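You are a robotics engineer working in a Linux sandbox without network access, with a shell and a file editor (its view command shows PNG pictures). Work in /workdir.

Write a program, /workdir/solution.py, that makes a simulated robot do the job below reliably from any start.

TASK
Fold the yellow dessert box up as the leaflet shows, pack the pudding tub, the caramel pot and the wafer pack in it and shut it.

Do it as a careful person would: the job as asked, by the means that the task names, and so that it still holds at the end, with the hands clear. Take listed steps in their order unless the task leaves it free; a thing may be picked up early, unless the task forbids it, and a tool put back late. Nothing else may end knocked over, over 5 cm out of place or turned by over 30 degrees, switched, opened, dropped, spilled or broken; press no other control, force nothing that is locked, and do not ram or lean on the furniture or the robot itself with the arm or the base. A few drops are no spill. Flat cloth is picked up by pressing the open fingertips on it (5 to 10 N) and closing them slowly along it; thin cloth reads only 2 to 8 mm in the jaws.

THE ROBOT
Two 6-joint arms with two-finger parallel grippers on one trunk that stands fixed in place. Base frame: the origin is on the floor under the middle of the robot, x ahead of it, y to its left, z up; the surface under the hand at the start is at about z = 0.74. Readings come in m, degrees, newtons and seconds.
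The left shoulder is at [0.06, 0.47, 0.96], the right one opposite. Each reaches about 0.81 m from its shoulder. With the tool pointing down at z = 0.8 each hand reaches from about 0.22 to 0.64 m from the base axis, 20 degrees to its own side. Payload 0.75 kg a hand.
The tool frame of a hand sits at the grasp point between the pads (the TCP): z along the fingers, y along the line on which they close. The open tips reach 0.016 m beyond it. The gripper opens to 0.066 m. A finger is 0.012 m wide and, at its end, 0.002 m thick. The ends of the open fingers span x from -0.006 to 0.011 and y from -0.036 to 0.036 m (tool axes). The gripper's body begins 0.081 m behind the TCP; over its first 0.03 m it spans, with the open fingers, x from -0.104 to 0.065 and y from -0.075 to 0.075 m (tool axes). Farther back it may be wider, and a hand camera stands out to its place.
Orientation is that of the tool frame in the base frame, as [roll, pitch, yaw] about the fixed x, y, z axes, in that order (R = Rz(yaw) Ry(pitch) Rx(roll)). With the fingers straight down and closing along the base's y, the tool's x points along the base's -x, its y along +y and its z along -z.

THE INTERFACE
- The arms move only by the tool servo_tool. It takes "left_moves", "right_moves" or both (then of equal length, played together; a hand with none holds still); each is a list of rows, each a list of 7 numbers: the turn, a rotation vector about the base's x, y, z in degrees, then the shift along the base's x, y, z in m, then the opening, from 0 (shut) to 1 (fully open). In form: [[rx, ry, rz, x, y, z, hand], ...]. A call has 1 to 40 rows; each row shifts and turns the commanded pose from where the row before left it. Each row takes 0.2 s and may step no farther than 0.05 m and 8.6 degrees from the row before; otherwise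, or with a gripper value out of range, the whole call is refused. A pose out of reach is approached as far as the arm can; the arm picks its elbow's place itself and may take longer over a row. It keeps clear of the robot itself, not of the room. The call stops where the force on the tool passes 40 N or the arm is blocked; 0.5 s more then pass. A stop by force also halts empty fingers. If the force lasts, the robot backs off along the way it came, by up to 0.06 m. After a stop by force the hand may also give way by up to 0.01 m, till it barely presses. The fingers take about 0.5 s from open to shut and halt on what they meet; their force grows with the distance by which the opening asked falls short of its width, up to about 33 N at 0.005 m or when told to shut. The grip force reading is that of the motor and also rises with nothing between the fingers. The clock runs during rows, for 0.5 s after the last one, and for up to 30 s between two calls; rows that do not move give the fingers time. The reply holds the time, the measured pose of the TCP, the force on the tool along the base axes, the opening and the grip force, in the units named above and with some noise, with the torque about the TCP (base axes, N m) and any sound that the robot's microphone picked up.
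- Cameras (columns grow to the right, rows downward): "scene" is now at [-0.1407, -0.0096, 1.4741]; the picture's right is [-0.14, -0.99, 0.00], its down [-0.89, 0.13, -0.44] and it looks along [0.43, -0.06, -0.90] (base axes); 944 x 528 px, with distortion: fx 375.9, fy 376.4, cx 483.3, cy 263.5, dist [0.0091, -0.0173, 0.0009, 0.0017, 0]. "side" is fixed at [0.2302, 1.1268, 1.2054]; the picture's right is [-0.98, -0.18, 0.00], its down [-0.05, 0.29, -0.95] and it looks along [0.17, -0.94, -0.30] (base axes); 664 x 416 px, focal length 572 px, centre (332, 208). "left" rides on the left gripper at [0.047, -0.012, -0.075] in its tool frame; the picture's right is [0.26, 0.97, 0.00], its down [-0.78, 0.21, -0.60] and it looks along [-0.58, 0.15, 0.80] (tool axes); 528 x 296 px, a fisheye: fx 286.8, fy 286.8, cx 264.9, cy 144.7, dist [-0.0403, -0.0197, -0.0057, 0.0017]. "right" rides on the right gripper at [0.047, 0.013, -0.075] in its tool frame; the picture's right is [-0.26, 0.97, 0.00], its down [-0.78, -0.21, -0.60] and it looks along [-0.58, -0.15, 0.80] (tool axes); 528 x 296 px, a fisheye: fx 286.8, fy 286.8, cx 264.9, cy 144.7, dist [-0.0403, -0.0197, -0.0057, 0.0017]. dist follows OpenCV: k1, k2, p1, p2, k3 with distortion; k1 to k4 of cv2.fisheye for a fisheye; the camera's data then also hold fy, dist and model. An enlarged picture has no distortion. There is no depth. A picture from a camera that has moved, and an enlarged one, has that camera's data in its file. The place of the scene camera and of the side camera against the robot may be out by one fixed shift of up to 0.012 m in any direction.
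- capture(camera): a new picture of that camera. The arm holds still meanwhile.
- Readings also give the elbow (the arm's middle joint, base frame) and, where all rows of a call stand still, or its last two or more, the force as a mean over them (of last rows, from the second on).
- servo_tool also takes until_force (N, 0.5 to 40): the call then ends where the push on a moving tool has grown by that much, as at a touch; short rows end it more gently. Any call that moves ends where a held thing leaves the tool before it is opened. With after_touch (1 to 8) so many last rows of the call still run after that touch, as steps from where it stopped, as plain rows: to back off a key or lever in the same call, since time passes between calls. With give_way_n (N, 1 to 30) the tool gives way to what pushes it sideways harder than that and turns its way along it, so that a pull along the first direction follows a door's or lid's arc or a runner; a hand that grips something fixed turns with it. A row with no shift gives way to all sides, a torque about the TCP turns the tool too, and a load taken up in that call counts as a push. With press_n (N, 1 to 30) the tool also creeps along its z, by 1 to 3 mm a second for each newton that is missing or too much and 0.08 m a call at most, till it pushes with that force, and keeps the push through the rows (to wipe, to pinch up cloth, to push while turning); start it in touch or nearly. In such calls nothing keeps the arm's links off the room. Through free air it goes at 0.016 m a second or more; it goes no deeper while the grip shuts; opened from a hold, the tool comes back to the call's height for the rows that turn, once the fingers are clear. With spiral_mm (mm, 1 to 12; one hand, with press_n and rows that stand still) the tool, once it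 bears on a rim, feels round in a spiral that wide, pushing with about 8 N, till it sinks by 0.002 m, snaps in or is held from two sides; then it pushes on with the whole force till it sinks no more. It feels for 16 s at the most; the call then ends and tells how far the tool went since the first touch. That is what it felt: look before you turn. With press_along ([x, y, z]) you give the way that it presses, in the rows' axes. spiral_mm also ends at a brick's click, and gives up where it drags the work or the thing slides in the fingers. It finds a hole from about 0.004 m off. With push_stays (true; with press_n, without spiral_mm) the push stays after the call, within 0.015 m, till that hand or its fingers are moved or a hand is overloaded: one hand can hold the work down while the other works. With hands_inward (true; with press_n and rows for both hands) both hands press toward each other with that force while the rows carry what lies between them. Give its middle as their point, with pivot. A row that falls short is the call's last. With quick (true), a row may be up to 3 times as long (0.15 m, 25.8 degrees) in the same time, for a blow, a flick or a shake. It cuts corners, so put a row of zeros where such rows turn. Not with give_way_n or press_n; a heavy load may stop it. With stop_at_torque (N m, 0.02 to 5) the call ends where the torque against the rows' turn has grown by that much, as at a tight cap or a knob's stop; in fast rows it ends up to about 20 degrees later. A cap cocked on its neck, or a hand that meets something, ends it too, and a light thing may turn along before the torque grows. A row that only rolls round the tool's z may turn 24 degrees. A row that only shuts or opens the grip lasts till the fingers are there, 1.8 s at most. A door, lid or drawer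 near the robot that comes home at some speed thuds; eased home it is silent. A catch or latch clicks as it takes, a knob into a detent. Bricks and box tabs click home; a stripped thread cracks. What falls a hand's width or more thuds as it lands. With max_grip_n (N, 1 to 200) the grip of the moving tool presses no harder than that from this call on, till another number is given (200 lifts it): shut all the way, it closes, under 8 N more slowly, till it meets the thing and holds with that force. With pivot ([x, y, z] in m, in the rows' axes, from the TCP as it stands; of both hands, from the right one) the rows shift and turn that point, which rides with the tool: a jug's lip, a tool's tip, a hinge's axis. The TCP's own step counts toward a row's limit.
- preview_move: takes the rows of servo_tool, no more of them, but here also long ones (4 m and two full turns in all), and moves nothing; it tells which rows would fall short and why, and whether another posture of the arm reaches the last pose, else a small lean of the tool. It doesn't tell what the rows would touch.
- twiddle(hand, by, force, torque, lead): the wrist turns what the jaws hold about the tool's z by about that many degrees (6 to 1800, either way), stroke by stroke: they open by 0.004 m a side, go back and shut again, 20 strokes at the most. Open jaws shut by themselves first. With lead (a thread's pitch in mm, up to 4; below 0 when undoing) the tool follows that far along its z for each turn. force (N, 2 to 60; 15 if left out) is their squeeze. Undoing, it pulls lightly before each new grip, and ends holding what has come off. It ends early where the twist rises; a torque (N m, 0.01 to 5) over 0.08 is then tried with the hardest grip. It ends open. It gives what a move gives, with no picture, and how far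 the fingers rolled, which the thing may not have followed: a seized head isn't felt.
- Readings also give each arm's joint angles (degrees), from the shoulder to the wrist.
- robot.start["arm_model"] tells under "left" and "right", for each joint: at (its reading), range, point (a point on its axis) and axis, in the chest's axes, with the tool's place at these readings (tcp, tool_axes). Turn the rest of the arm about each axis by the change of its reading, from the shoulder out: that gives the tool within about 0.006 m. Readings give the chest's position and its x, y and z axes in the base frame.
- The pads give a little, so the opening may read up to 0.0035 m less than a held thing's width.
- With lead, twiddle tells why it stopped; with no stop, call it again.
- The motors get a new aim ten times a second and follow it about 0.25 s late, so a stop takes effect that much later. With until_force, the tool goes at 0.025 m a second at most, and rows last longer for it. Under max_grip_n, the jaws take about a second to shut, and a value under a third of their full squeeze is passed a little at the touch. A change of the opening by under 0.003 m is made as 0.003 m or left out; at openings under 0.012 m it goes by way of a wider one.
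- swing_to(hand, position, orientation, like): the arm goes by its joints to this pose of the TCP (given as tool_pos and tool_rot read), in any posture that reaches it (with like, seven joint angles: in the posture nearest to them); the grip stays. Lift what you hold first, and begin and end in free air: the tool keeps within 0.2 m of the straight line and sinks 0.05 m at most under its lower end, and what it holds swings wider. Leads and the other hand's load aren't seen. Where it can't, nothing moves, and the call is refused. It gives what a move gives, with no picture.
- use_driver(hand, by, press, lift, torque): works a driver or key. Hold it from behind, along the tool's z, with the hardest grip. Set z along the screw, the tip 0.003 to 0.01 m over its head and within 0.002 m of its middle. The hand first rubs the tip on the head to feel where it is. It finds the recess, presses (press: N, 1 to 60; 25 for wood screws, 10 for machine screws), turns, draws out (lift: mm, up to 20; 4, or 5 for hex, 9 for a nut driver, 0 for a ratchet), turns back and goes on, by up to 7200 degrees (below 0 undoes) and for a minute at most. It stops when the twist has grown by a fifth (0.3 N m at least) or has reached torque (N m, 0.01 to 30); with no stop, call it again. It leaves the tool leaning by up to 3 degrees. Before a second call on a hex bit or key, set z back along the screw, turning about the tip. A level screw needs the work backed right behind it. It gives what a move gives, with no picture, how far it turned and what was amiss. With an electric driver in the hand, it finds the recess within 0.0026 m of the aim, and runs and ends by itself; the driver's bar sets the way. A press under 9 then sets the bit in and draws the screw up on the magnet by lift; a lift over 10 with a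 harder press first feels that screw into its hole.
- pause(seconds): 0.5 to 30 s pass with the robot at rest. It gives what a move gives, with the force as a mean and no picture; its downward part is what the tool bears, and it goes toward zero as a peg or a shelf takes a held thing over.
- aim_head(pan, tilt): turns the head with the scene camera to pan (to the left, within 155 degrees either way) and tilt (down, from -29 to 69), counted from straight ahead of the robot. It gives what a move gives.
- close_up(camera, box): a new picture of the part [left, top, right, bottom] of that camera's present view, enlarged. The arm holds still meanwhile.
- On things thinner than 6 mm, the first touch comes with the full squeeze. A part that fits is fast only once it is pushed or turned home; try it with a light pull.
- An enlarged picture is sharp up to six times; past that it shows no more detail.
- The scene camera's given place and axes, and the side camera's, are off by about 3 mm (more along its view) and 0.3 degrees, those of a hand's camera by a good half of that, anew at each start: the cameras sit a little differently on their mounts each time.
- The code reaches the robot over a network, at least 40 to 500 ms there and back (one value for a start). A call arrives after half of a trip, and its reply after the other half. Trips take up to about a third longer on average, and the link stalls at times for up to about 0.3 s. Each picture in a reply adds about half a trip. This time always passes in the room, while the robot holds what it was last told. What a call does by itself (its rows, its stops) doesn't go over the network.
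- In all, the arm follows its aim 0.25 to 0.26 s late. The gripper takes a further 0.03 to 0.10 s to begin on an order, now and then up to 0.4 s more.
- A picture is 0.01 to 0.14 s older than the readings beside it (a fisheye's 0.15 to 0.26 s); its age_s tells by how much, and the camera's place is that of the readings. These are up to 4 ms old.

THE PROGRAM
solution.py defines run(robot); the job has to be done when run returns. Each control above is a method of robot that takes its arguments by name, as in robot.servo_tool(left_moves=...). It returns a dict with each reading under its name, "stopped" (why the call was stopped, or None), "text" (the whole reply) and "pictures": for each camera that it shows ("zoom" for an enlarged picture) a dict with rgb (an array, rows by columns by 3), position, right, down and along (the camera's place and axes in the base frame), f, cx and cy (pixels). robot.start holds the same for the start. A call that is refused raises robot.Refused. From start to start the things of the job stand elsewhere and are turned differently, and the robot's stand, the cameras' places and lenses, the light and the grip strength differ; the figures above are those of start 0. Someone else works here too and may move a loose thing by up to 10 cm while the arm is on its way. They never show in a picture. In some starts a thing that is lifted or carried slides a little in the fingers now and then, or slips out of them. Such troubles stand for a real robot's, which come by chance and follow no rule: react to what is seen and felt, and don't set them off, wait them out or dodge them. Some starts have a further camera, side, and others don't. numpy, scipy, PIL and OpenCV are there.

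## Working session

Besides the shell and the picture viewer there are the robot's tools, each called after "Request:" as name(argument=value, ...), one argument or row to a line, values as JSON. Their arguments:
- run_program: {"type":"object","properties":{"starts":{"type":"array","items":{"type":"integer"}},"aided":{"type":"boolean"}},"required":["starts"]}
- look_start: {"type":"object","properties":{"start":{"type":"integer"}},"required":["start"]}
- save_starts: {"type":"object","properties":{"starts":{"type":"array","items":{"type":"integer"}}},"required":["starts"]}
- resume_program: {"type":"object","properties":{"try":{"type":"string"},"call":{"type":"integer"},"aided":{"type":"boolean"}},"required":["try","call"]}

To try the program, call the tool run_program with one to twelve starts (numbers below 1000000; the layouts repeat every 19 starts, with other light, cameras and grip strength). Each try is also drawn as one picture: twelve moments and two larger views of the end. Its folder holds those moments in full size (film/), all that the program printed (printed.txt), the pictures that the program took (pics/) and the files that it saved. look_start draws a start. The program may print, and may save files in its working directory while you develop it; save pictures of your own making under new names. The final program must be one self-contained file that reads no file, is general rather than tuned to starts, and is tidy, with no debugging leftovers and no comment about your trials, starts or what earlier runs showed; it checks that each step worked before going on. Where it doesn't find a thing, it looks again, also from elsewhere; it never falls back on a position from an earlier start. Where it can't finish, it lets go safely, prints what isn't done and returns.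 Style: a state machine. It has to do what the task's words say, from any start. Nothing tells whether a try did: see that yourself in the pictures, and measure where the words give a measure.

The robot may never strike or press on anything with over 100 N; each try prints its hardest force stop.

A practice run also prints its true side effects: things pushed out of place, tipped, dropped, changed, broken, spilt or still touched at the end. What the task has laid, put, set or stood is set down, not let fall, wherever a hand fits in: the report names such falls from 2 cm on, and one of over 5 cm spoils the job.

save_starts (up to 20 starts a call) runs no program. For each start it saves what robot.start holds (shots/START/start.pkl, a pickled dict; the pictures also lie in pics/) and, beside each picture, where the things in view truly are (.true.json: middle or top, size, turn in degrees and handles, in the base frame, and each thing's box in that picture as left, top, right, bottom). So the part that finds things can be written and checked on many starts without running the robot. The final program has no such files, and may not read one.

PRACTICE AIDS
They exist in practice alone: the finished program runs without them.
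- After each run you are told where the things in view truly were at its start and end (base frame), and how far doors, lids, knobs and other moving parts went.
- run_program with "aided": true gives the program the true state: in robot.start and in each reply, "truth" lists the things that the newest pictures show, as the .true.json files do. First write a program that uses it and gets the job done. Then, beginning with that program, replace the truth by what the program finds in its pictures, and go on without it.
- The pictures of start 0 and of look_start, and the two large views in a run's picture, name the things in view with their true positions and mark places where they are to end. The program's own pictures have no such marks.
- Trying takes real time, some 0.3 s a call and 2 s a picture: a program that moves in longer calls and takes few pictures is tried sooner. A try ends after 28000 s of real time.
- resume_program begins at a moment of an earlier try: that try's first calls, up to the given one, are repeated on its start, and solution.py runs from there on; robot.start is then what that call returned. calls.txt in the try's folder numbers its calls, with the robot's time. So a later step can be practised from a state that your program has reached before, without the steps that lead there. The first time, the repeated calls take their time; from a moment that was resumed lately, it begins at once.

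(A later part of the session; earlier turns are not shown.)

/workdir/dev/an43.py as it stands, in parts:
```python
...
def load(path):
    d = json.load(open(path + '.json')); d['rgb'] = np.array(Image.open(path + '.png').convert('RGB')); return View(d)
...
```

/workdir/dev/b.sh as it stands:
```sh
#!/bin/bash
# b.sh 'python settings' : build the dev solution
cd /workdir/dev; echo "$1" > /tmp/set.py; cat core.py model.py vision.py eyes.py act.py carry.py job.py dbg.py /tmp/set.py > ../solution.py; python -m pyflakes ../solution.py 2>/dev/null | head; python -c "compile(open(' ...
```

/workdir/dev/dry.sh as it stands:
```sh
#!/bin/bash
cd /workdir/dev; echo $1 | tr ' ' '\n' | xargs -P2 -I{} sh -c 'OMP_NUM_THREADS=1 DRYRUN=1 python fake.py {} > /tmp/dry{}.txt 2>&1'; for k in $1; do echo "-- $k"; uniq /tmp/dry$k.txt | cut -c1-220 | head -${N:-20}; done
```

```bash
cd /workdir/dev; cat fake.py | head -220
```

```text
"""dry run: python fake.py START [run n]"""
import sys,os,pickle,json,runpy,numpy as np
from scipy.spatial.transform import Rotation as Rot
st=int(sys.argv[1]); os.makedirs(f'/tmp/fake{st}',exist_ok=True); os.chdir(f'/tmp/fake{st}')
[os.remove(f) for f in('snap.pkl','log.txt') if os.path.exists(f)]
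M=runpy.run_path('/workdir/solution.py')
class Refused(Exception): pass
class Fake:
    Refused=Refused
    def __init__(s):
        s.start=pickle.load(open(f'/workdir/shots/{st}/start.pkl','rb')); T={}; s.Refused=Refused
        for c in('scene','side','left','right'):
            T.update({t['name']:t for t in json.load(open(f'/workdir/shots/{st}/pics/000_{c}.true.json'))['things']})
        s.start['truth']=list(T.values()); s.r=dict(s.start); s.ch={h:M['Chain'](s.start,h) for h in('left','right')}
        s.q={h:c.home.copy() for h,c in s.ch.items()}; s.cmd={h:c.pose(c.home+c.give(c.home,np.zeros(3))) for h,c in s.ch.items()}; s.t=0
        if M['RESUME']:
            s.full=s.start; s.start={k:v for k,v in s.start.items() if k not in('arm_model','pictures')}; b=M['Dev'](s)
            for a in(b.left,b.right): s.q[a.name]=a.q-a.offset; s.cmd[a.name]=a.told
    def put(s,h):
        c=s.ch[h]; s.q[h],e=c.solve(*s.cmd[h],s.q[h]); q=s.q[h]-c.give(s.q[h],np.zeros(3)); p,R=c.pose(q)
        s.r.update({h+'_tool_pos':p.tolist(),h+'_tool_rot':Rot.from_matrix(R).as_euler('xyz',degrees=True).tolist(),h+'_joint angles':np.insert(np.degrees(q),2,0).tolist()}); return e
    def rep(s,**k): return dict(s.r,**dict(dict(pictures={},text='',stopped=None),**k))
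    def swing_to(s,hand,position,orientation,like):
        s.q[hand]=np.radians(np.delete(like,2)); s.cmd[hand]=(np.array(position),Rot.from_euler('xyz',orientation,degrees=True).as_matrix()); s.put(hand); return s.rep()
    def servo_tool(s,**k):
        for h in('left','right'):
            for r in k.get(h+'_moves',[]):
                m=3 if k.get('quick') else 1; assert np.linalg.norm(r[:3])<8.6*m and np.linalg.norm(r[3:6])<0.05*m and 0<=r[6]<=1,r
                p,R=s.cmd[h]; s.cmd[h]=(p+r[3:6],Rot.from_rotvec(r[:3],degrees=True).as_matrix()@R); e=s.put(h); s.r[h+'_opening']=r[6]*.066
                if e>0.002: print('FAKE: reach',h,round(e,4),np.round(np.degrees(s.q[h])))
        return s.rep()
    def close_up(s,camera,box): return dict(pictures={'zoom':s.r['pictures']['scene']},text='',stopped=None)
    def capture(s,camera): return dict(pictures={camera:s.r['pictures'][camera]},text='',stopped=None)
    def pause(s,seconds): return s.rep()
    def aim_head(s,pan,tilt): return s.rep()
M['run'](Fake())
```

```bash
cd /workdir/dev; nproc; ./b.sh "pass"; time N=22 PH=45 timeout 560 ./dry.sh "3 5 6 9" | grep -v "HIT fold_wings"
```

```text
2
-- 3
HIT prime_side l:deck=3@-120,29,12
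HIT fold_sides r:deck=6@-118,-37,14
HIT shut_lid r:Fl=0@2,-87,75 r:L=0@2,-84,67 l:Fl=1@0,57,72
The box is folded, packed and shut.
done 381 {'seat the tabs': 2, 'fold wing -1': 2, 'fold wing 1': 2}
-- 5
HIT pack l:board=-11@21,224,5
HIT shut_lid r:Fl=0@2,-87,75 r:L=0@2,-84,67 l:Fl=1@0,57,72
The box is folded, packed and shut.
done 425 {'clear space': 2, 'seat the tabs': 2, 'fold wing -1': 2, 'fold wing 1': 2, 'pack the pudding tub': 2}
-- 6
HIT prime_side l:FORCE=1@-69,32,141
HIT shut_lid r:Fl=0@2,-80,64 r:L=0@2,-85,68 l:Fl=1@0,57,72
The box is folded, packed and shut.
done 380 {'seat the tabs': 2, 'fold wing -1': 2, 'fold wing 1': 2}
-- 9
HIT shut_lid r:Fl=0@2,-87,75 r:L=0@2,-84,67 l:Fl=1@0,57,72
The box is folded, packed and shut.
done 381 {'seat the tabs': 2, 'fold wing -1': 2, 'fold wing 1': 2}
real	0m39.169s
user	1m16.679s
sys	0m0.231s
```

```bash
cd /workdir/dev; time N=22 PH=45 timeout 560 ./dry.sh "0 1 2 4 7 8 10 11 12 13 14 15 16 17 18" | grep -v "HIT fold_wings\|HIT shut_lid r:Fl"
```

```text
-- 0
The box is folded, packed and shut.
done 381 {'seat the tabs': 2, 'fold wing -1': 2, 'fold wing 1': 2}
-- 1
HIT prime_side l:deck=2@-120,29,12
HIT fold_sides r:deck=2@-120,-38,21
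The box is folded, packed and shut.
done 424 {'clear space': 3, 'seat the tabs': 2, 'fold wing -1': 2, 'fold wing 1': 2}
-- 2
HIT prime_side l:deck=1@-120,29,12
HIT fold_sides r:deck=2@-120,-38,21
The box is folded, packed and shut.
done 424 {'clear space': 3, 'seat the tabs': 2, 'fold wing -1': 2, 'fold wing 1': 2}
-- 4
HIT prime_side l:deck=-3@-120,29,11
HIT prime_side l:deck=7@-138,29,56
HIT fold_sides r:deck=0@-118,-37,14
The box is folded, packed and shut.
done 403 {'clear space': 2, 'seat the tabs': 2, 'fold wing -1': 2, 'fold wing 1': 2}
-- 7
HIT prime_side l:deck=-4@-119,29,12
HIT prime_side l:deck=4@-137,29,57
HIT fold_sides r:deck=-2@-118,-37,13
The box is folded, packed and shut.
done 424 {'clear space': 3, 'seat the tabs': 2, 'fold wing -1': 2, 'fold wing 1': 2}
-- 8
HIT prime_side l:deck=-0@-120,29,12
HIT fold_sides r:deck=1@-118,-37,14
The box is folded, packed and shut.
done 381 {'seat the tabs': 2, 'fold wing -1': 2, 'fold wing 1': 2}
-- 10
HIT clear_space l:FORCE=3@162,299,78
HIT prime_side l:deck=-4@-119,29,12
HIT prime_side l:deck=4@-137,29,57
HIT fold_sides r:deck=-2@-118,-37,13
The box is folded, packed and shut.
done 424 {'clear space': 3, 'seat the tabs': 2, 'fold wing -1': 2, 'fold wing 1': 2}
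-- 11
The box is folded, packed and shut.
done 403 {'clear space': 2, 'seat the tabs': 2, 'fold wing -1': 2, 'fold wing 1': 2}
-- 12
HIT prime_side l:deck=-2@-120,29,12
HIT fold_sides r:deck=1@-118,-37,14
The box is folded, packed and shut.
done 424 {'clear space': 3, 'seat the tabs': 2, 'fold wing -1': 2, 'fold wing 1': 2}
-- 13
HIT prime_side l:deck=4@-120,29,12
HIT fold_sides r:deck=5@-120,-38,21
The box is folded, packed and shut.
done 424 {'clear space': 3, 'seat the tabs': 2, 'fold wing -1': 2, 'fold wing 1': 2}
-- 14
The box is folded, packed and shut.
done 424 {'clear space': 3, 'seat the tabs': 2, 'fold wing -1': 2, 'fold wing 1': 2}
-- 15
HIT prime_side l:deck=2@-120,29,12
HIT fold_sides r:deck=3@-120,-38,21
The box is folded, packed and shut.
done 360 {'seat the tabs': 2, 'fold wing -1': 2, 'fold wing 1': 2}
-- 16
HIT clear_space l:FORCE=4@133,225,78
HIT prime_side l:deck=0@-120,29,12
HIT fold_sides r:deck=2@-118,-37,14
The box is folded, packed and shut.
done 424 {'clear space': 3, 'seat the tabs': 2, 'fold wing -1': 2, 'fold wing 1': 2}
-- 17
HIT prime_side l:deck=4@-120,29,12
HIT fold_sides r:deck=4@-120,-38,21
The box is folded, packed and shut.
done 424 {'clear space': 3, 'seat the tabs': 2, 'fold wing -1': 2, 'fold wing 1': 2}
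-- 18
HIT prime_side l:FORCE=1@-62,34,153
HIT fold_sides r:hand=8@-31,-39,43
The box is folded, packed and shut.
done 423 {'clear space': 3, 'seat the tabs': 2, 'fold wing -1': 2, 'fold wing 1': 2}
real	2m37.109s
user	4m50.768s
sys	0m0.747s
```

```bash
cd /workdir/dev; sed -n 140,185p dbg.py; python - <<'E'
import json
for st in (5,):
    for t in json.load(open(f'/workdir/shots/{st}/pics/000_scene.true.json'))['things']:
        print({k:v for k,v in t.items() if k in('name','centre','size','yaw','tilt','foot_top_z')})
E
```

```text
                for a in aims: a.q,a.p,a.R,a.force,a.gap=a.path[min(i+CHUNK,len(a.path))-1] if a.path and len(aims[a])>1 else (a.q,a.p,a.R,a.force,a.gap)
                s.play({a:v[i:i+CHUNK] or v[-1:] for a,v in aims.items()},wait if i+CHUNK>=n else 0,**o)
            return
        super().play(aims,wait,**o)
        if DRY:
            for a in aims:
                if len(aims[a])>1: s.check(a)
        elif s.state in WATCH and not o.get('quick') and max(map(len,aims.values()))>1:
            c=CROP.get(s.state); Eyes.close_up(s,np.array([s.box.at(u,v,h) for u in c[:2] for v in c[2:] for h in(0,70)]) if c else s.box.corners()); tb=s.truebox()
            if SIDE and s.side_ok:
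                try: s.robot.close_up(camera='side',box=SIDE); s.n+=1
                except s.robot.Refused: s.side_ok=False; s.n+=1
            LOG(f'   .{s.n}',*[s.err(a) for a in(s.left,s.right) if not a.parked],f'box {tb.x:.3f} {tb.y:.3f} {tb.yaw:.0f}' if tb else '',*[f'{NP[k]}{v:.0f}' for k,v in tb.bends.items() if k in s.loose and v==v] if tb else '')
    def check(s,arm):
        o=s.left if arm is s.right else s.right; O=cKDTree(np.vstack(cloud(o,o.q,o.gap))); BC=None
        if s.box: bc,nm=boxcloud(s.box); BC=cKDTree(bc)
        else: return
        G={k:cKDTree(GOODS[k].surface(p)) for k,p in s.goods.items() if not(arm.load or s.state in('pack','clear_space'))}
        for q,p,R,f,g in arm.path:
            body,fi=cloud(arm,q,g,0.06); al=np.vstack([body,fingers(g)@R.T+p]); d,i=BC.query(np.vstack([body,fi]),distance_upper_bound=0.02); j=d.argmin()
            vals={'hand':O.query(al,distance_upper_bound=0.02)[0].min(),'board':body[:,2].min()-BOARD_TOP-0.01,'deck':np.maximum(al[:,0]-0.19,al[:,2]-0.833).min(),
                  'reach':arm.chain.slack(p,R)+0.003,'lim':np.degrees(np.minimum(q-arm.chain.limits[:,0],arm.chain.limits[:,1]-q)[[0,1,3,4,5]].min())/1000,'wrist':np.degrees(q[4])/1000-0.015}
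            _,_,pts,ax=arm.chain.links(q); J=np.vstack([cross(ax,p-pts).T,ax.T]); A=np.linalg.inv(J.T)[:3]*(FRICTION*STIFFNESS)
            ph=np.linalg.norm(SIGNS@A.T+f,axis=1).max(); vals['FORCE']=(PHMAX-ph)/1000+0.004
            if os.environ.get('TRACE')==s.state: print(s.n,arm.name[0],np.degrees(q).round(),'slack %.0f ph %.0f'%(1000*arm.chain.slack(p,R),ph),s.box.measure(p).round())
            for k,t in G.items(): vals[k[:3]]=t.query(al,distance_upper_bound=0.02)[0].min()-0.004
            if d[j]<1: vals[NP.get(nm[i[j]],'base')]=d[j]
            for k,v in vals.items():
                key=(arm.name[0],k); s.worst[key]=min(s.worst.get(key,(1,)),(v,'@%d,%d,%d'%tuple(s.box.measure(p))))
if DRY: lid_is_flush=lambda *a:True; Eyes.close_up=lambda *a,**k:None; Transfer.holds=lambda s:True; Rig.gap=lambda s,a:max(a.gap,0.009)
def run(robot):
    j=Dev(robot); j.work(); LOG('END',j.state,j.n,round(time.time()-j.t0)); print(j.state,j.n,{k:v for k,v in j.tries.items() if v>1})
{'name': 'yellow dessert box', 'centre': [0.395, -0.222, 0.757], 'size': [0.183, 0.133, 0.003], 'yaw': -180.0, 'tilt': 0, 'foot_top_z': [0.756, 0.759]}
{'name': 'pudding tub', 'centre': [0.412, 0.211, 0.765], 'size': [0.054, 0.054, 0.033], 'yaw': 1.0, 'tilt': 82, 'foot_top_z': [0.732, 0.798]}
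{'name': 'yellow dessert box inside', 'size': [0.156, 0.096], 'yaw': -180.0}
{'name': 'caramel pot', 'centre': [0.408, 0.004, 0.772], 'size': [0.04, 0.04, 0.033], 'yaw': 91.0, 'tilt': 0, 'foot_top_z': [0.756, 0.789]}
{'name': 'wafer pack', 'centre': [0.351, -0.005, 0.772], 'size': [0.07, 0.04, 0.032], 'yaw': -97.0, 'tilt': 0, 'foot_top_z': [0.756, 0.788]}
{'name': 'yellow dessert box inner wall', 'centre': [0.394, -0.077, 0.757]}
{'name': 'yellow dessert box wall top', 'centre': [0.394, -0.104, 0.757]}
{'name': 'yellow dessert box front wall', 'centre': [0.394, -0.132, 0.757]}
{'name': 'yellow dessert box right front ear', 'centre': [0.279, -0.131, 0.757]}
{'name': 'yellow dessert box right side', 'centre': [0.279, -0.223, 0.757]}
{'name': 'yellow dessert box left front ear', 'centre': [0.51, -0.129, 0.757]}
{'name': 'white prep board', 'centre': [0.395, -0.224, 0.748], 'size': [0.8, 0.33, 0.016], 'yaw': -90.0, 'tilt': 0, 'foot_top_z': [0.74, 0.756]}
{'name': 'yellow dessert box right back ear', 'centre': [0.28, -0.314, 0.757]}
{'name': 'yellow dessert box back wall', 'centre': [0.396, -0.313, 0.757]}
{'name': 'yellow dessert box left side', 'centre': [0.511, -0.221, 0.757]}
{'name': 'yellow dessert box right lid wing', 'centre': [0.292, -0.402, 0.757]}
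```

```bash
cd /workdir/dev; ./final.sh; python unused.py; cp ../solution.py final_v3.txt; mkdir -p v3; cp core.py model.py vision.py eyes.py act.py carry.py job.py dbg.py v3/; md5sum ../solution.py; awk 'length>140' ../solution.py | wc -l; diff final_v2.txt final_v3.txt
```

```text
 1934 12366 96985 ../solution.py
undefined set()
5f4177e5526bfc76126eeecf743c69f6  ../solution.py
0
1420c1420,1422
< SLOTS = {'wafer pack': (47, -8), 'caramel pot': (-1, -22), 'pudding tub': (-51, -2)}  # u and v in the tray
---
> # In the order of packing: u and v in the tray, and the degrees by which the hand is turned to keep its fingers clear there.
> Slot = collections.namedtuple('Slot', 'middle twist')
> SLOTS = {'pudding tub': Slot((-51, 3), 0), 'caramel pot': Slot((-4, -25), -25), 'wafer pack': Slot((47, 7), 0)}
1513,1514c1515,1516
<         box, choices = self.rig.box, []
<         foot = box.at(*SLOTS[self.name], 3)
---
>         box, slot, choices = self.rig.box, SLOTS[self.name], []
>         foot = box.at(*slot.middle, 3)
1516a1519
>             R = turn(Z, slot.twist) @ R
1712c1715,1716
<         return not place.lying and (extent < (84, 52)).all() and np.linalg.norm(self.box.measure(place.foot)[:2] - SLOTS[name]) < 12
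---
>         off = np.linalg.norm(self.box.measure(place.foot)[:2] - SLOTS[name].middle)
>         return not place.lying and (extent < (84, 52)).all() and off < 12
1893c1897
<         for name in GOODS:
---
>         for name in SLOTS:
```

Request:
run_program(
  starts=[134,136,137,138,139,140,142,143,146,149,150,151],
)

```text
start 134: the program ran to its end; ended at 1143 s after 472 calls; force stops 0; side effects: none; picture: runs/088_start134/film.png
truly, at the start (base frame, m): yellow dessert box middle [0.442, -0.135, 0.757], turned 179.0 degrees; pudding tub middle [0.34, 0.157, 0.772], turned -145.0 degrees; yellow dessert box inside top [0.442, -0.137, 0.759], turned 179.0 degrees; caramel pot middle [0.569, 0.186, 0.772], turned -88.0 degrees; wafer pack middle [0.444, 0.1, 0.772], turned -139.0 degrees; yellow dessert box right side middle [0.326, -0.134, 0.757], turned to 0.0 degrees (shut 90.0, open 0.0); yellow dessert box right front ear middle [0.327, -0.042, 0.757], turned to -0.0 degrees (shut 90.0, open 0.0); yellow dessert box inner wall middle [0.444, 0.01, 0.757], turned to 0.0 degrees (shut 90.0, open 0.0); yellow dessert box wall top middle [0.443, -0.017, 0.757], turned to -0.0 degrees (shut 90.0, open 0.0); yellow dessert box right back ear middle [0.326, -0.224, 0.757], turned to 0.0 degrees (shut 90.0, open 0.0); yellow dessert box front wall middle [0.443, -0.044, 0.757], turned to -0.0 degrees (shut 90.0, open 0.0); white prep board middle [0.442, -0.137, 0.748], turned -91.0 degrees; yellow dessert box back wall middle [0.441, -0.226, 0.757], turned to -0.0 degrees (shut 90.0, open 0.0); yellow dessert box right lid wing middle [0.335, -0.313, 0.757], turned to 0.0 degrees (shut 90.0, open 0.0); yellow dessert box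 left front ear middle [0.559, -0.044, 0.757], turned to -0.0 degrees (shut 90.0, open 0.0); yellow dessert box lid middle [0.44, -0.312, 0.757], turned to 0.0 degrees (shut 90.0, open 0.0)
truly, at the end (base frame, m): yellow dessert box middle [0.395, 0.02, 0.757], turned -178.0 degrees; pudding tub middle [0.343, 0.016, 0.775], turned -142.0 degrees; yellow dessert box inside top [0.395, 0.018, 0.759], turned -178.0 degrees; caramel pot middle [0.396, -0.011, 0.775], turned -87.0 degrees; wafer pack middle [0.443, 0.027, 0.775], turned -87.0 degrees; white prep board middle [0.442, -0.137, 0.748], turned -91.0 degrees; yellow dessert box wall top middle [0.392, 0.084, 0.806], turned to 86.4 degrees (shut 90.0, open 0.0); yellow dessert box right front ear middle [0.33, 0.081, 0.782], turned to 89.6 degrees (shut 90.0, open 0.0); yellow dessert box front wall middle [0.392, 0.087, 0.782], turned to 89.4 degrees (shut 90.0, open 0.0); yellow dessert box inner wall middle [0.392, 0.08, 0.782], turned to 92.7 degrees (shut 90.0, open 0.0); yellow dessert box lid flap middle [0.393, 0.075, 0.783], turned to 85.8 degrees (shut 90.0, open 0.0); yellow dessert box left front ear middle [0.455, 0.086, 0.782], turned to 89.6 degrees (shut 90.0, open 0.0); yellow dessert box right back ear middle [0.332, -0.045, 0.782], turned to 89.7 degrees (shut 90.0, open 0.0); yellow dessert box back wall middle [0.397, -0.047, 0.782], turned to 87.5 degrees (shut 90.0, open 0.0)
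truly, parts that move: yellow dessert box right side turns from 90 (shut) to 0 (open) degrees: 0 at the start, -0.1 to 146.7 on the way, 89.8 at the end; yellow dessert box right front ear turns from 90 (shut) to 0 (open) degrees: -0 at the start, -27.7 to 142.2 on the way, 89.6 at the end; yellow dessert box inner wall turns from 90 (shut) to 0 (open) degrees: 0 at the start, 0 to 109.9 on the way, 92.7 at the end; yellow dessert box wall top turns from 90 (shut) to 0 (open) degrees: -0 at the start, -0 to 96.6 on the way, 86.4 at the end; yellow dessert box right back ear turns from 90 (shut) to 0 (open) degrees: 0 at the start, -27.6 to 171.3 on the way, 89.7 at the end; yellow dessert box front wall turns from 90 (shut) to 0 (open) degrees: -0 at the start, -0 to 90.7 on the way, 89.4 at the end; yellow dessert box back wall turns from 90 (shut) to 0 (open) degrees: -0 at the start, -3.4 to 90.7 on the way, 87.5 at the end; yellow dessert box right lid wing turns from 90 (shut) to 0 (open) degrees: 0 at the start, -0.1 to 172 on the way, 91.9 at the end
pack: the wafer pack is no longer where it was
The box is folded, packed and shut.

start 136: the program ran to its end; ended at 1130 s after 429 calls; force stops 0; side effects: none; picture: runs/088_start136/film.png
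truly, at the start (base frame, m): yellow dessert box middle [0.445, -0.038, 0.757], turned -179.0 degrees; pudding tub middle [0.307, 0.147, 0.772], turned -135.0 degrees; yellow dessert box inside top [0.445, -0.04, 0.759], turned -179.0 degrees; caramel pot middle [0.568, 0.239, 0.772], turned 138.0 degrees; wafer pack middle [0.409, 0.225, 0.772], turned 167.0 degrees; yellow dessert box right side middle [0.329, -0.039, 0.757], turned to 0.0 degrees (shut 90.0, open 0.0); yellow dessert box right back ear middle [0.331, -0.13, 0.757], turned to 0.0 degrees (shut 90.0, open 0.0); yellow dessert box right front ear middle [0.328, 0.053, 0.757], turned to -0.0 degrees (shut 90.0, open 0.0); white prep board middle [0.445, -0.04, 0.748], turned -89.0 degrees; yellow dessert box back wall middle [0.446, -0.129, 0.757], turned to -0.0 degrees (shut 90.0, open 0.0); yellow dessert box front wall middle [0.444, 0.053, 0.757], turned to -0.0 degrees (shut 90.0, open 0.0); yellow dessert box right lid wing middle [0.342, -0.218, 0.757], turned to 0.0 degrees (shut 90.0, open 0.0); yellow dessert box wall top middle [0.444, 0.08, 0.757], turned to -0.0 degrees (shut 90.0, open 0.0); yellow dessert box lid middle [0.447, -0.214, 0.757], turned to 0.0 degrees (shut 90.0, open 0.0); yellow dessert box inner wall middle [0.443, 0.107, 0.757], turned to 0.0 degrees (shut 90.0, open 0.0); yellow dessert box left side middle [0.561, -0.037, 0.757], turned to 0.0 degrees (shut 90.0, open 0.0)
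truly, at the end (base frame, m): yellow dessert box middle [0.39, 0.007, 0.757], turned -179.0 degrees; pudding tub middle [0.339, 0.008, 0.775], turned -135.0 degrees; yellow dessert box inside top [0.39, 0.005, 0.759], turned -179.0 degrees; caramel pot middle [0.389, -0.026, 0.775], turned 139.0 degrees; wafer pack middle [0.437, 0.017, 0.775], turned -90.0 degrees; yellow dessert box wall top middle [0.388, 0.07, 0.806], turned to 83.2 degrees (shut 90.0, open 0.0); yellow dessert box right front ear middle [0.326, 0.069, 0.782], turned to 89.6 degrees (shut 90.0, open 0.0); yellow dessert box front wall middle [0.388, 0.074, 0.782], turned to 89.4 degrees (shut 90.0, open 0.0); yellow dessert box right back ear middle [0.327, -0.058, 0.782], turned to 90.2 degrees (shut 90.0, open 0.0); yellow dessert box inner wall middle [0.388, 0.067, 0.783], turned to 95.9 degrees (shut 90.0, open 0.0); yellow dessert box back wall middle [0.391, -0.061, 0.782], turned to 87.6 degrees (shut 90.0, open 0.0); yellow dessert box lid flap middle [0.389, 0.062, 0.782], turned to 85.4 degrees (shut 90.0, open 0.0); yellow dessert box left front ear middle [0.451, 0.072, 0.782], turned to 89.6 degrees (shut 90.0, open 0.0); yellow dessert box left back ear middle [0.456, -0.055, 0.782], turned to 90.3 degrees (shut 90.0, open 0.0)
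truly, parts that move: yellow dessert box right side turns from 90 (shut) to 0 (open) degrees: 0 at the start, -0.2 to 145.6 on the way, 89.7 at the end; yellow dessert box right back ear turns from 90 (shut) to 0 (open) degrees: 0 at the start, -24.7 to 170.1 on the way, 90.2 at the end; yellow dessert box right front ear turns from 90 (shut) to 0 (open) degrees: -0 at the start, -24.8 to 141 on the way, 89.6 at the end; yellow dessert box back wall turns from 90 (shut) to 0 (open) degrees: -0 at the start, -3.4 to 90.7 on the way, 87.6 at the end; yellow dessert box front wall turns from 90 (shut) to 0 (open) degrees: -0 at the start, -0 to 90.8 on the way, 89.4 at the end; yellow dessert box right lid wing turns from 90 (shut) to 0 (open) degrees: 0 at the start, 0 to 172 on the way, 93.7 at the end; yellow dessert box wall top turns from 90 (shut) to 0 (open) degrees: -0 at the start, -0 to 96.5 on the way, 83.2 at the end; yellow dessert box lid turns from 90 (shut) to 0 (open) degrees: 0 at the start, -0.4 to 94.3 on the way, 94.3 at the end
The box is folded, packed and shut.

start 137: the program ran to its end; ended at 1171 s after 455 calls; force stops 0; side effects: none; picture: runs/088_start137/film.png
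truly, at the start (base frame, m): yellow dessert box middle [0.437, -0.106, 0.757], turned -179.0 degrees; pudding tub middle [0.381, 0.14, 0.772], turned 100.0 degrees; yellow dessert box inside top [0.437, -0.108, 0.759], turned -179.0 degrees; caramel pot middle [0.467, 0.185, 0.772], turned 122.0 degrees; wafer pack middle [0.543, 0.254, 0.772], turned -172.0 degrees; yellow dessert box right side middle [0.322, -0.107, 0.757], turned to 0.0 degrees (shut 90.0, open 0.0); yellow dessert box right back ear middle [0.323, -0.198, 0.757], turned to 0.0 degrees (shut 90.0, open 0.0); yellow dessert box right front ear middle [0.321, -0.015, 0.757], turned to -0.0 degrees (shut 90.0, open 0.0); yellow dessert box back wall middle [0.438, -0.197, 0.757], turned to -0.0 degrees (shut 90.0, open 0.0); white prep board middle [0.437, -0.108, 0.748], turned -89.0 degrees; yellow dessert box right lid wing middle [0.335, -0.286, 0.757], turned to 0.0 degrees (shut 90.0, open 0.0); yellow dessert box front wall middle [0.436, -0.015, 0.757], turned to -0.0 degrees (shut 90.0, open 0.0); yellow dessert box wall top middle [0.436, 0.012, 0.757], turned to -0.0 degrees (shut 90.0, open 0.0); yellow dessert box lid middle [0.439, -0.282, 0.757], turned to 0.0 degrees (shut 90.0, open 0.0); yellow dessert box inner wall middle [0.435, 0.039, 0.757], turned to 0.0 degrees (shut 90.0, open 0.0); yellow dessert box left side middle [0.553, -0.104, 0.757], turned to 0.0 degrees (shut 90.0, open 0.0)
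truly, at the end (base frame, m): yellow dessert box middle [0.392, 0.005, 0.757], turned 180.0 degrees; pudding tub middle [0.339, 0.007, 0.775], turned 89.0 degrees; yellow dessert box inside top [0.392, 0.003, 0.759], turned 180.0 degrees; caramel pot middle [0.39, -0.025, 0.775], turned 125.0 degrees; wafer pack middle [0.441, 0.009, 0.775], turned -89.0 degrees; yellow dessert box wall top middle [0.392, 0.068, 0.806], turned to 79.9 degrees (shut 90.0, open 0.0); yellow dessert box right front ear middle [0.33, 0.068, 0.782], turned to 89.6 degrees (shut 90.0, open 0.0); white prep board middle [0.437, -0.107, 0.748], turned -89.0 degrees; yellow dessert box front wall middle [0.392, 0.071, 0.782], turned to 89.5 degrees (shut 90.0, open 0.0); yellow dessert box inner wall middle [0.392, 0.064, 0.783], turned to 99.1 degrees (shut 90.0, open 0.0); yellow dessert box lid flap middle [0.392, 0.06, 0.782], turned to 85.4 degrees (shut 90.0, open 0.0); yellow dessert box right back ear middle [0.327, -0.058, 0.782], turned to 90.5 degrees (shut 90.0, open 0.0); yellow dessert box back wall middle [0.392, -0.063, 0.782], turned to 87.6 degrees (shut 90.0, open 0.0); yellow dessert box left front ear middle [0.454, 0.068, 0.782], turned to 89.6 degrees (shut 90.0, open 0.0); yellow dessert box left back ear middle [0.457, -0.058, 0.782], turned to 90.4 degrees (shut 90.0, open 0.0)
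truly, parts that move: yellow dessert box right side turns from 90 (shut) to 0 (open) degrees: 0 at the start, 0 to 147.9 on the way, 89.8 at the end; yellow dessert box right back ear turns from 90 (shut) to 0 (open) degrees: 0 at the start, -30.4 to 172 on the way, 90.5 at the end; yellow dessert box right front ear turns from 90 (shut) to 0 (open) degrees: -0 at the start, -30.4 to 140.4 on the way, 89.6 at the end; yellow dessert box back wall turns from 90 (shut) to 0 (open) degrees: -0 at the start, -1.7 to 90.8 on the way, 87.6 at the end; yellow dessert box right lid wing turns from 90 (shut) to 0 (open) degrees: 0 at the start, -0.2 to 172 on the way, 94.3 at the end; yellow dessert box front wall turns from 90 (shut) to 0 (open) degrees: -0 at the start, -0 to 90.9 on the way, 89.5 at the end; yellow dessert box wall top turns from 90 (shut) to 0 (open) degrees: -0 at the start, -0 to 96.6 on the way, 79.9 at the end; yellow dessert box lid turns from 90 (shut) to 0 (open) degrees: 0 at the start, -0.4 to 94.3 on the way, 94.3 at the end
The box is folded, packed and shut.

start 138: the program ran to its end; ended at 1124 s after 458 calls; force stops 0; side effects: none; picture: runs/088_start138/film.png
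truly, at the start (base frame, m): yellow dessert box middle [0.395, -0.222, 0.757], turned -179.0 degrees; pudding tub middle [0.412, 0.211, 0.765], turned 1.0 degrees; yellow dessert box inside top [0.395, -0.224, 0.759], turned -179.0 degrees; caramel pot middle [0.408, 0.004, 0.772], turned 91.0 degrees; wafer pack middle [0.351, -0.004, 0.772], turned -97.0 degrees; yellow dessert box inner wall middle [0.394, -0.077, 0.757], turned to 0.0 degrees (shut 90.0, open 0.0); yellow dessert box wall top middle [0.394, -0.104, 0.757], turned to 0.0 degrees (shut 90.0, open 0.0); yellow dessert box front wall middle [0.394, -0.132, 0.757], turned to -0.0 degrees (shut 90.0, open 0.0); yellow dessert box right front ear middle [0.279, -0.131, 0.757], turned to -0.0 degrees (shut 90.0, open 0.0); yellow dessert box right side middle [0.28, -0.223, 0.757], turned to 0.0 degrees (shut 90.0, open 0.0); white prep board middle [0.395, -0.224, 0.748], turned -89.0 degrees; yellow dessert box back wall middle [0.396, -0.313, 0.757], turned to -0.0 degrees (shut 90.0, open 0.0); yellow dessert box right back ear middle [0.281, -0.314, 0.757], turned to 0.0 degrees (shut 90.0, open 0.0); yellow dessert box left front ear middle [0.51, -0.129, 0.757], turned to -0.0 degrees (shut 90.0, open 0.0); yellow dessert box left side middle [0.511, -0.221, 0.757], turned to 0.0 degrees (shut 90.0, open 0.0); yellow dessert box lid middle [0.397, -0.399, 0.757], turned to 0.0 degrees (shut 90.0, open 0.0)
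truly, at the end (base frame, m): yellow dessert box middle [0.389, 0.008, 0.757], turned -177.0 degrees; pudding tub middle [0.34, 0.01, 0.775], turned 10.0 degrees; yellow dessert box inside top [0.389, 0.006, 0.759], turned -177.0 degrees; caramel pot middle [0.388, -0.017, 0.775], turned 126.0 degrees; wafer pack middle [0.436, 0.022, 0.775], turned -87.0 degrees; white prep board middle [0.395, -0.223, 0.748], turned -89.0 degrees; yellow dessert box wall top middle [0.386, 0.072, 0.806], turned to 85.3 degrees (shut 90.0, open 0.0); yellow dessert box front wall middle [0.386, 0.075, 0.782], turned to 89.4 degrees (shut 90.0, open 0.0); yellow dessert box right front ear middle [0.324, 0.068, 0.782], turned to 89.6 degrees (shut 90.0, open 0.0); yellow dessert box inner wall middle [0.386, 0.068, 0.782], turned to 93.8 degrees (shut 90.0, open 0.0); yellow dessert box lid flap middle [0.386, 0.063, 0.782], turned to 85.7 degrees (shut 90.0, open 0.0); yellow dessert box right back ear middle [0.327, -0.058, 0.782], turned to 89.7 degrees (shut 90.0, open 0.0); yellow dessert box left front ear middle [0.448, 0.074, 0.782], turned to 89.6 degrees (shut 90.0, open 0.0); yellow dessert box back wall middle [0.392, -0.06, 0.782], turned to 87.5 degrees (shut 90.0, open 0.0)
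truly, parts that move: yellow dessert box inner wall turns from 90 (shut) to 0 (open) degrees: 0 at the start, 0 to 109 on the way, 93.8 at the end; yellow dessert box wall top turns from 90 (shut) to 0 (open) degrees: 0 at the start, -0.1 to 96.7 on the way, 85.3 at the end; yellow dessert box front wall turns from 90 (shut) to 0 (open) degrees: -0 at the start, -1.5 to 91.3 on the way, 89.4 at the end; yellow dessert box right front ear turns from 90 (shut) to 0 (open) degrees: -0 at the start, -27.8 to 143.3 on the way, 89.6 at the end; yellow dessert box right side turns from 90 (shut) to 0 (open) degrees: 0 at the start, 0 to 146.7 on the way, 89.7 at the end; yellow dessert box back wall turns from 90 (shut) to 0 (open) degrees: -0 at the start, -3.3 to 90.7 on the way, 87.5 at the end; yellow dessert box right back ear turns from 90 (shut) to 0 (open) degrees: 0 at the start, -27.7 to 170.1 on the way, 89.7 at the end; yellow dessert box left front ear turns from 90 (shut) to 0 (open) degrees: -0 at the start, -21.1 to 140.5 on the way, 89.6 at the end
The box is folded, packed and shut.

start 139: the program ran to its end; ended at 1071 s after 450 calls; force stops 0; side effects: none; picture: runs/088_start139/film.png
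truly, at the start (base frame, m): yellow dessert box middle [0.497, -0.063, 0.757], turned -180.0 degrees; pudding tub middle [0.426, 0.154, 0.772], turned -130.0 degrees; yellow dessert box inside top [0.497, -0.064, 0.759], turned -180.0 degrees; caramel pot middle [0.588, 0.296, 0.772], turned 57.0 degrees; wafer pack middle [0.445, 0.28, 0.772], turned -143.0 degrees; yellow dessert box right side middle [0.381, -0.063, 0.757], turned to 0.0 degrees (shut 90.0, open 0.0); yellow dessert box right front ear middle [0.381, 0.029, 0.757], turned to -0.0 degrees (shut 90.0, open 0.0); yellow dessert box right back ear middle [0.382, -0.153, 0.757], turned to 0.0 degrees (shut 90.0, open 0.0); yellow dessert box front wall middle [0.496, 0.028, 0.757], turned to -0.0 degrees (shut 90.0, open 0.0); yellow dessert box inner wall middle [0.496, 0.083, 0.757], turned to 0.0 degrees (shut 90.0, open 0.0); yellow dessert box wall top middle [0.496, 0.056, 0.757], turned to -0.0 degrees (shut 90.0, open 0.0); white prep board middle [0.497, -0.064, 0.748], turned -90.0 degrees; yellow dessert box right lid wing middle [0.392, -0.242, 0.757], turned to 0.0 degrees (shut 90.0, open 0.0); yellow dessert box back wall middle [0.497, -0.153, 0.757], turned to -0.0 degrees (shut 90.0, open 0.0); yellow dessert box lid middle [0.497, -0.239, 0.757], turned to 0.0 degrees (shut 90.0, open 0.0); yellow dessert box left side middle [0.612, -0.062, 0.757], turned to 0.0 degrees (shut 90.0, open 0.0)
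truly, at the end (base frame, m): yellow dessert box middle [0.424, 0.03, 0.757], turned -180.0 degrees; pudding tub middle [0.372, 0.026, 0.775], turned -159.0 degrees; yellow dessert box inside top [0.424, 0.028, 0.759], turned -180.0 degrees; caramel pot middle [0.419, 0.001, 0.775], turned 58.0 degrees; wafer pack middle [0.473, 0.042, 0.775], turned -89.0 degrees; yellow dessert box right front ear middle [0.361, 0.093, 0.782], turned to 89.6 degrees (shut 90.0, open 0.0); yellow dessert box wall top middle [0.424, 0.093, 0.806], turned to 87.3 degrees (shut 90.0, open 0.0); yellow dessert box front wall middle [0.424, 0.096, 0.782], turned to 89.4 degrees (shut 90.0, open 0.0); yellow dessert box inner wall middle [0.424, 0.089, 0.782], turned to 91.9 degrees (shut 90.0, open 0.0); yellow dessert box lid flap middle [0.424, 0.085, 0.78], turned to 84.6 degrees (shut 90.0, open 0.0); yellow dessert box left front ear middle [0.486, 0.093, 0.782], turned to 89.6 degrees (shut 90.0, open 0.0)
truly, parts that move: yellow dessert box right side turns from 90 (shut) to 0 (open) degrees: 0 at the start, -0.7 to 147.1 on the way, 89.8 at the end; yellow dessert box right front ear turns from 90 (shut) to 0 (open) degrees: -0 at the start, -28 to 136 on the way, 89.6 at the end; yellow dessert box right back ear turns from 90 (shut) to 0 (open) degrees: 0 at the start, -28 to 172 on the way, 94 at the end; yellow dessert box front wall turns from 90 (shut) to 0 (open) degrees: -0 at the start, -0 to 90.7 on the way, 89.4 at the end; yellow dessert box inner wall turns from 90 (shut) to 0 (open) degrees: 0 at the start, 0 to 109 on the way, 91.9 at the end; yellow dessert box wall top turns from 90 (shut) to 0 (open) degrees: -0 at the start, -0 to 96.6 on the way, 87.3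 at the end; yellow dessert box right lid wing turns from 90 (shut) to 0 (open) degrees: 0 at the start, -0.2 to 172 on the way, 93.3 at the end; yellow dessert box back wall turns from 90 (shut) to 0 (open) degrees: -0 at the start, -3.4 to 90.7 on the way, 90.7 at the end
The box is folded, packed and shut.

start 140: the program ran to its end; ended at 1083 s after 461 calls; force stops 0; side effects: none; picture: runs/088_start140/film.png
truly, at the start (base frame, m): yellow dessert box middle [0.432, -0.17, 0.757], turned -179.0 degrees; pudding tub middle [0.285, 0.152, 0.772], turned 169.0 degrees; yellow dessert box inside top [0.432, -0.171, 0.759], turned -179.0 degrees; caramel pot middle [0.552, 0.053, 0.772], turned -151.0 degrees; wafer pack middle [0.37, 0.185, 0.772], turned -141.0 degrees; yellow dessert box right side middle [0.316, -0.171, 0.757], turned to 0.0 degrees (shut 90.0, open 0.0); yellow dessert box right front ear middle [0.316, -0.078, 0.757], turned to -0.0 degrees (shut 90.0, open 0.0); yellow dessert box front wall middle [0.431, -0.079, 0.757], turned to -0.0 degrees (shut 90.0, open 0.0); yellow dessert box right back ear middle [0.317, -0.261, 0.757], turned to 0.0 degrees (shut 90.0, open 0.0); white prep board middle [0.432, -0.171, 0.748], turned -89.0 degrees; yellow dessert box wall top middle [0.431, -0.052, 0.757], turned to -0.0 degrees (shut 90.0, open 0.0); yellow dessert box inner wall middle [0.431, -0.025, 0.757], turned to 0.0 degrees (shut 90.0, open 0.0); yellow dessert box back wall middle [0.433, -0.26, 0.757], turned to -0.0 degrees (shut 90.0, open 0.0); yellow dessert box right lid wing middle [0.329, -0.35, 0.757], turned to 0.0 degrees (shut 90.0, open 0.0); yellow dessert box left side middle [0.548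, -0.169, 0.757], turned to 0.0 degrees (shut 90.0, open 0.0); yellow dessert box left front ear middle [0.547, -0.076, 0.757], turned to -0.0 degrees (shut 90.0, open 0.0)
truly, at the end (base frame, m): yellow dessert box middle [0.389, 0.007, 0.757], turned -179.0 degrees; pudding tub middle [0.34, 0.012, 0.775], turned 141.0 degrees; yellow dessert box inside top [0.389, 0.005, 0.759], turned -179.0 degrees; caramel pot middle [0.387, -0.016, 0.775], turned -146.0 degrees; wafer pack middle [0.438, 0.02, 0.775], turned -89.0 degrees; white prep board middle [0.432, -0.171, 0.748], turned -89.0 degrees; yellow dessert box wall top middle [0.388, 0.071, 0.806], turned to 82.1 degrees (shut 90.0, open 0.0); yellow dessert box right front ear middle [0.326, 0.07, 0.782], turned to 89.6 degrees (shut 90.0, open 0.0); yellow dessert box front wall middle [0.388, 0.074, 0.782], turned to 89.5 degrees (shut 90.0, open 0.0); yellow dessert box inner wall middle [0.388, 0.067, 0.783], turned to 97.0 degrees (shut 90.0, open 0.0); yellow dessert box right back ear middle [0.325, -0.057, 0.782], turned to 90.3 degrees (shut 90.0, open 0.0); yellow dessert box back wall middle [0.39, -0.061, 0.782], turned to 87.6 degrees (shut 90.0, open 0.0); yellow dessert box lid flap middle [0.388, 0.062, 0.781], turned to 85.0 degrees (shut 90.0, open 0.0); yellow dessert box left front ear middle [0.45, 0.071, 0.782], turned to 89.6 degrees (shut 90.0, open 0.0)
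truly, parts that move: yellow dessert box right side turns from 90 (shut) to 0 (open) degrees: 0 at the start, 0 to 147.8 on the way, 89.8 at the end; yellow dessert box right front ear turns from 90 (shut) to 0 (open) degrees: -0 at the start, -30.1 to 143.1 on the way, 89.6 at the end; yellow dessert box front wall turns from 90 (shut) to 0 (open) degrees: -0 at the start, -0 to 90.6 on the way, 89.5 at the end; yellow dessert box right back ear turns from 90 (shut) to 0 (open) degrees: 0 at the start, -30 to 171.5 on the way, 90.3 at the end; yellow dessert box wall top turns from 90 (shut) to 0 (open) degrees: -0 at the start, -0 to 96.2 on the way, 82.1 at the end; yellow dessert box inner wall turns from 90 (shut) to 0 (open) degrees: 0 at the start, 0 to 109.7 on the way, 97 at the end; yellow dessert box back wall turns from 90 (shut) to 0 (open) degrees: -0 at the start, -3.4 to 90.7 on the way, 87.6 at the end; yellow dessert box right lid wing turns from 90 (shut) to 0 (open) degrees: 0 at the start, -0.3 to 172 on the way, 93 at the end
The box is folded, packed and shut.

start 142: the program ran to its end; ended at 1133 s after 427 calls; force stops 0; side effects: none; picture: runs/088_start142/film.png
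truly, at the start (base frame, m): yellow dessert box middle [0.4, -0.078, 0.757], turned 180.0 degrees; pudding tub middle [0.28, 0.188, 0.772], turned 103.0 degrees; yellow dessert box inside top [0.4, -0.08, 0.759], turned 180.0 degrees; caramel pot middle [0.554, 0.21, 0.772], turned -40.0 degrees; wafer pack middle [0.472, 0.264, 0.772], turned -11.0 degrees; yellow dessert box right side middle [0.284, -0.078, 0.757], turned to 0.0 degrees (shut 90.0, open 0.0); yellow dessert box front wall middle [0.4, 0.012, 0.757], turned to -0.0 degrees (shut 90.0, open 0.0); yellow dessert box right front ear middle [0.284, 0.014, 0.757], turned to -0.0 degrees (shut 90.0, open 0.0); white prep board middle [0.4, -0.08, 0.748], turned -90.0 degrees; yellow dessert box wall top middle [0.4, 0.04, 0.757], turned to -0.0 degrees (shut 90.0, open 0.0); yellow dessert box inner wall middle [0.4, 0.067, 0.757], turned to 0.0 degrees (shut 90.0, open 0.0); yellow dessert box back wall middle [0.4, -0.169, 0.757], turned to -0.0 degrees (shut 90.0, open 0.0); yellow dessert box right back ear middle [0.285, -0.169, 0.757], turned to 0.0 degrees (shut 90.0, open 0.0); yellow dessert box left side middle [0.516, -0.078, 0.757], turned to 0.0 degrees (shut 90.0, open 0.0); yellow dessert box left front ear middle [0.516, 0.014, 0.757], turned to -0.0 degrees (shut 90.0, open 0.0); yellow dessert box left back ear middle [0.515, -0.169, 0.757], turned to 0.0 degrees (shut 90.0, open 0.0)
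truly, at the end (base frame, m): yellow dessert box middle [0.384, 0.002, 0.757], turned -178.0 degrees; pudding tub middle [0.337, 0.003, 0.775], turned 104.0 degrees; yellow dessert box inside top [0.385, 0.0, 0.759], turned -178.0 degrees; caramel pot middle [0.386, -0.031, 0.775], turned -38.0 degrees; wafer pack middle [0.432, 0.004, 0.775], turned 92.0 degrees; yellow dessert box wall top middle [0.383, 0.066, 0.806], turned to 87.2 degrees (shut 90.0, open 0.0); yellow dessert box right front ear middle [0.32, 0.064, 0.782], turned to 89.6 degrees (shut 90.0, open 0.0); yellow dessert box front wall middle [0.383, 0.069, 0.782], turned to 89.4 degrees (shut 90.0, open 0.0); yellow dessert box right back ear middle [0.322, -0.063, 0.782], turned to 90.5 degrees (shut 90.0, open 0.0); yellow dessert box back wall middle [0.386, -0.066, 0.782], turned to 87.6 degrees (shut 90.0, open 0.0); yellow dessert box inner wall middle [0.383, 0.062, 0.782], turned to 91.9 degrees (shut 90.0, open 0.0); white prep board middle [0.4, -0.079, 0.748], turned -90.0 degrees; yellow dessert box lid flap middle [0.383, 0.057, 0.782], turned to 85.4 degrees (shut 90.0, open 0.0); yellow dessert box left front ear middle [0.445, 0.067, 0.782], turned to 89.6 degrees (shut 90.0, open 0.0); yellow dessert box left back ear middle [0.451, -0.059, 0.782], turned to 90.5 degrees (shut 90.0, open 0.0)
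truly, parts that move: yellow dessert box right side turns from 90 (shut) to 0 (open) degrees: 0 at the start, 0 to 146.7 on the way, 89.8 at the end; yellow dessert box front wall turns from 90 (shut) to 0 (open) degrees: -0 at the start, -0 to 91.2 on the way, 89.4 at the end; yellow dessert box right front ear turns from 90 (shut) to 0 (open) degrees: -0 at the start, -27.8 to 142.8 on the way, 89.6 at the end; yellow dessert box wall top turns from 90 (shut) to 0 (open) degrees: -0 at the start, -0 to 96.7 on the way, 87.2 at the end; yellow dessert box inner wall turns from 90 (shut) to 0 (open) degrees: 0 at the start, 0 to 109.1 on the way, 91.9 at the end; yellow dessert box back wall turns from 90 (shut) to 0 (open) degrees: -0 at the start, -3.4 to 90.7 on the way, 87.6 at the end; yellow dessert box right back ear turns from 90 (shut) to 0 (open) degrees: 0 at the start, -27.8 to 172 on the way, 90.5 at the end; yellow dessert box left side turns from 90 (shut) to 0 (open) degrees: 0 at the start, 0 to 144.5 on the way, 89.8 at the end
The box is folded, packed and shut.

start 143: the program ran to its end; ended at 1351 s after 560 calls; force stops 0; side effects: gb wafers broken; picture: runs/088_start143/film.png
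truly, at the start (base frame, m): yellow dessert box middle [0.432, -0.169, 0.757], turned -179.0 degrees; pudding tub middle [0.414, 0.085, 0.772], turned 38.0 degrees; yellow dessert box inside top [0.432, -0.171, 0.759], turned -179.0 degrees; caramel pot middle [0.585, 0.138, 0.772], turned -140.0 degrees; wafer pack middle [0.466, 0.186, 0.772], turned 133.0 degrees; yellow dessert box right side middle [0.316, -0.171, 0.757], turned to 0.0 degrees (shut 90.0, open 0.0); yellow dessert box right front ear middle [0.315, -0.078, 0.757], turned to -0.0 degrees (shut 90.0, open 0.0); yellow dessert box right back ear middle [0.317, -0.261, 0.757], turned to 0.0 degrees (shut 90.0, open 0.0); yellow dessert box front wall middle [0.431, -0.079, 0.757], turned to -0.0 degrees (shut 90.0, open 0.0); white prep board middle [0.432, -0.171, 0.748], turned -89.0 degrees; yellow dessert box wall top middle [0.431, -0.051, 0.757], turned to -0.0 degrees (shut 90.0, open 0.0); yellow dessert box back wall middle [0.433, -0.26, 0.757], turned to -0.0 degrees (shut 90.0, open 0.0); yellow dessert box inner wall middle [0.43, -0.024, 0.757], turned to 0.0 degrees (shut 90.0, open 0.0); yellow dessert box right lid wing middle [0.329, -0.35, 0.757], turned to 0.0 degrees (shut 90.0, open 0.0); yellow dessert box left side middle [0.547, -0.168, 0.757], turned to 0.0 degrees (shut 90.0, open 0.0); yellow dessert box lid middle [0.434, -0.346, 0.757], turned to 0.0 degrees (shut 90.0, open 0.0)
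truly, at the end (base frame, m): yellow dessert box middle [0.366, 0.131, 0.757], turned -158.0 degrees; pudding tub middle [0.33, 0.096, 0.775], turned 61.0 degrees; yellow dessert box inside top [0.366, 0.13, 0.759], turned -158.0 degrees; caramel pot middle [0.377, 0.101, 0.775], turned -119.0 degrees; wafer pack middle [0.416, 0.145, 0.773], turned 112.0 degrees; yellow dessert box wall top middle [0.342, 0.19, 0.806], turned to 89.3 degrees (shut 90.0, open 0.0); yellow dessert box left front ear middle [0.4, 0.213, 0.782], turned to 89.6 degrees (shut 90.0, open 0.0); yellow dessert box front wall middle [0.341, 0.193, 0.782], turned to 89.4 degrees (shut 90.0, open 0.0); yellow dessert box inner wall middle [0.343, 0.187, 0.782], turned to 89.9 degrees (shut 90.0, open 0.0); yellow dessert box right front ear middle [0.284, 0.167, 0.782], turned to 89.6 degrees (shut 90.0, open 0.0); yellow dessert box left side middle [0.451, 0.165, 0.782], turned to 89.3 degrees (shut 90.0, open 0.0); white prep board middle [0.432, -0.171, 0.748], turned -89.0 degrees; yellow dessert box lid flap middle [0.38, 0.096, 0.903], turned to 98.1 degrees (shut 90.0, open 0.0); yellow dessert box left lid wing middle [0.469, 0.111, 0.851], turned to 86.5 degrees (shut 90.0, open 0.0); yellow dessert box right side middle [0.28, 0.097, 0.782], turned to 89.4 degrees (shut 90.0, open 0.0); yellow dessert box lid middle [0.394, 0.061, 0.854], turned to 56.9 degrees (shut 90.0, open 0.0)
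truly, parts that move: yellow dessert box right side turns from 90 (shut) to 0 (open) degrees: 0 at the start, 0 to 146.8 on the way, 89.4 at the end; yellow dessert box right front ear turns from 90 (shut) to 0 (open) degrees: -0 at the start, -27.8 to 140.6 on the way, 89.6 at the end; yellow dessert box right back ear turns from 90 (shut) to 0 (open) degrees: 0 at the start, -27.8 to 171.6 on the way, 93.7 at the end; yellow dessert box front wall turns from 90 (shut) to 0 (open) degrees: -0 at the start, -0 to 90.8 on the way, 89.4 at the end; yellow dessert box wall top turns from 90 (shut) to 0 (open) degrees: -0 at the start, -0 to 96.4 on the way, 89.3 at the end; yellow dessert box back wall turns from 90 (shut) to 0 (open) degrees: -0 at the start, -0.9 to 91.1 on the way, 52.5 at the end; yellow dessert box inner wall turns from 90 (shut) to 0 (open) degrees: 0 at the start, 0 to 109.1 on the way, 89.9 at the end; yellow dessert box right lid wing turns from 90 (shut) to 0 (open) degrees: 0 at the start, 0 to 172 on the way, 86.4 at the end
shut_lid: the fingers did not get astride of the lid
shut_lid: the fingers did not get astride of the lid
Not done: shut lid and all that follows (4 tries to shut the lid were not enough).

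start 146: the program ran to its end; ended at 1380 s after 623 calls; force stops 0; side effects: gb wafers broken; picture: runs/088_start146/film.png
truly, at the start (base frame, m): yellow dessert box middle [0.45, -0.278, 0.757], turned 180.0 degrees; pudding tub middle [0.402, 0.113, 0.772], turned -178.0 degrees; yellow dessert box inside top [0.45, -0.28, 0.759], turned 180.0 degrees; caramel pot middle [0.507, 0.073, 0.772], turned -94.0 degrees; wafer pack middle [0.548, 0.0, 0.772], turned -50.0 degrees; yellow dessert box right side middle [0.334, -0.278, 0.757], turned to 0.0 degrees (shut 90.0, open 0.0); yellow dessert box right back ear middle [0.335, -0.369, 0.757], turned to 0.0 degrees (shut 90.0, open 0.0); yellow dessert box right front ear middle [0.334, -0.186, 0.757], turned to -0.0 degrees (shut 90.0, open 0.0); white prep board middle [0.45, -0.28, 0.748], turned -90.0 degrees; yellow dessert box back wall middle [0.45, -0.369, 0.757], turned to -0.0 degrees (shut 90.0, open 0.0); yellow dessert box front wall middle [0.45, -0.188, 0.757], turned to -0.0 degrees (shut 90.0, open 0.0); yellow dessert box wall top middle [0.45, -0.16, 0.757], turned to -0.0 degrees (shut 90.0, open 0.0); yellow dessert box right lid wing middle [0.345, -0.457, 0.757], turned to 0.0 degrees (shut 90.0, open 0.0); yellow dessert box inner wall middle [0.45, -0.133, 0.757], turned to 0.0 degrees (shut 90.0, open 0.0); yellow dessert box lid middle [0.45, -0.455, 0.757], turned to 0.0 degrees (shut 90.0, open 0.0); yellow dessert box left side middle [0.566, -0.278, 0.757], turned to 0.0 degrees (shut 90.0, open 0.0)
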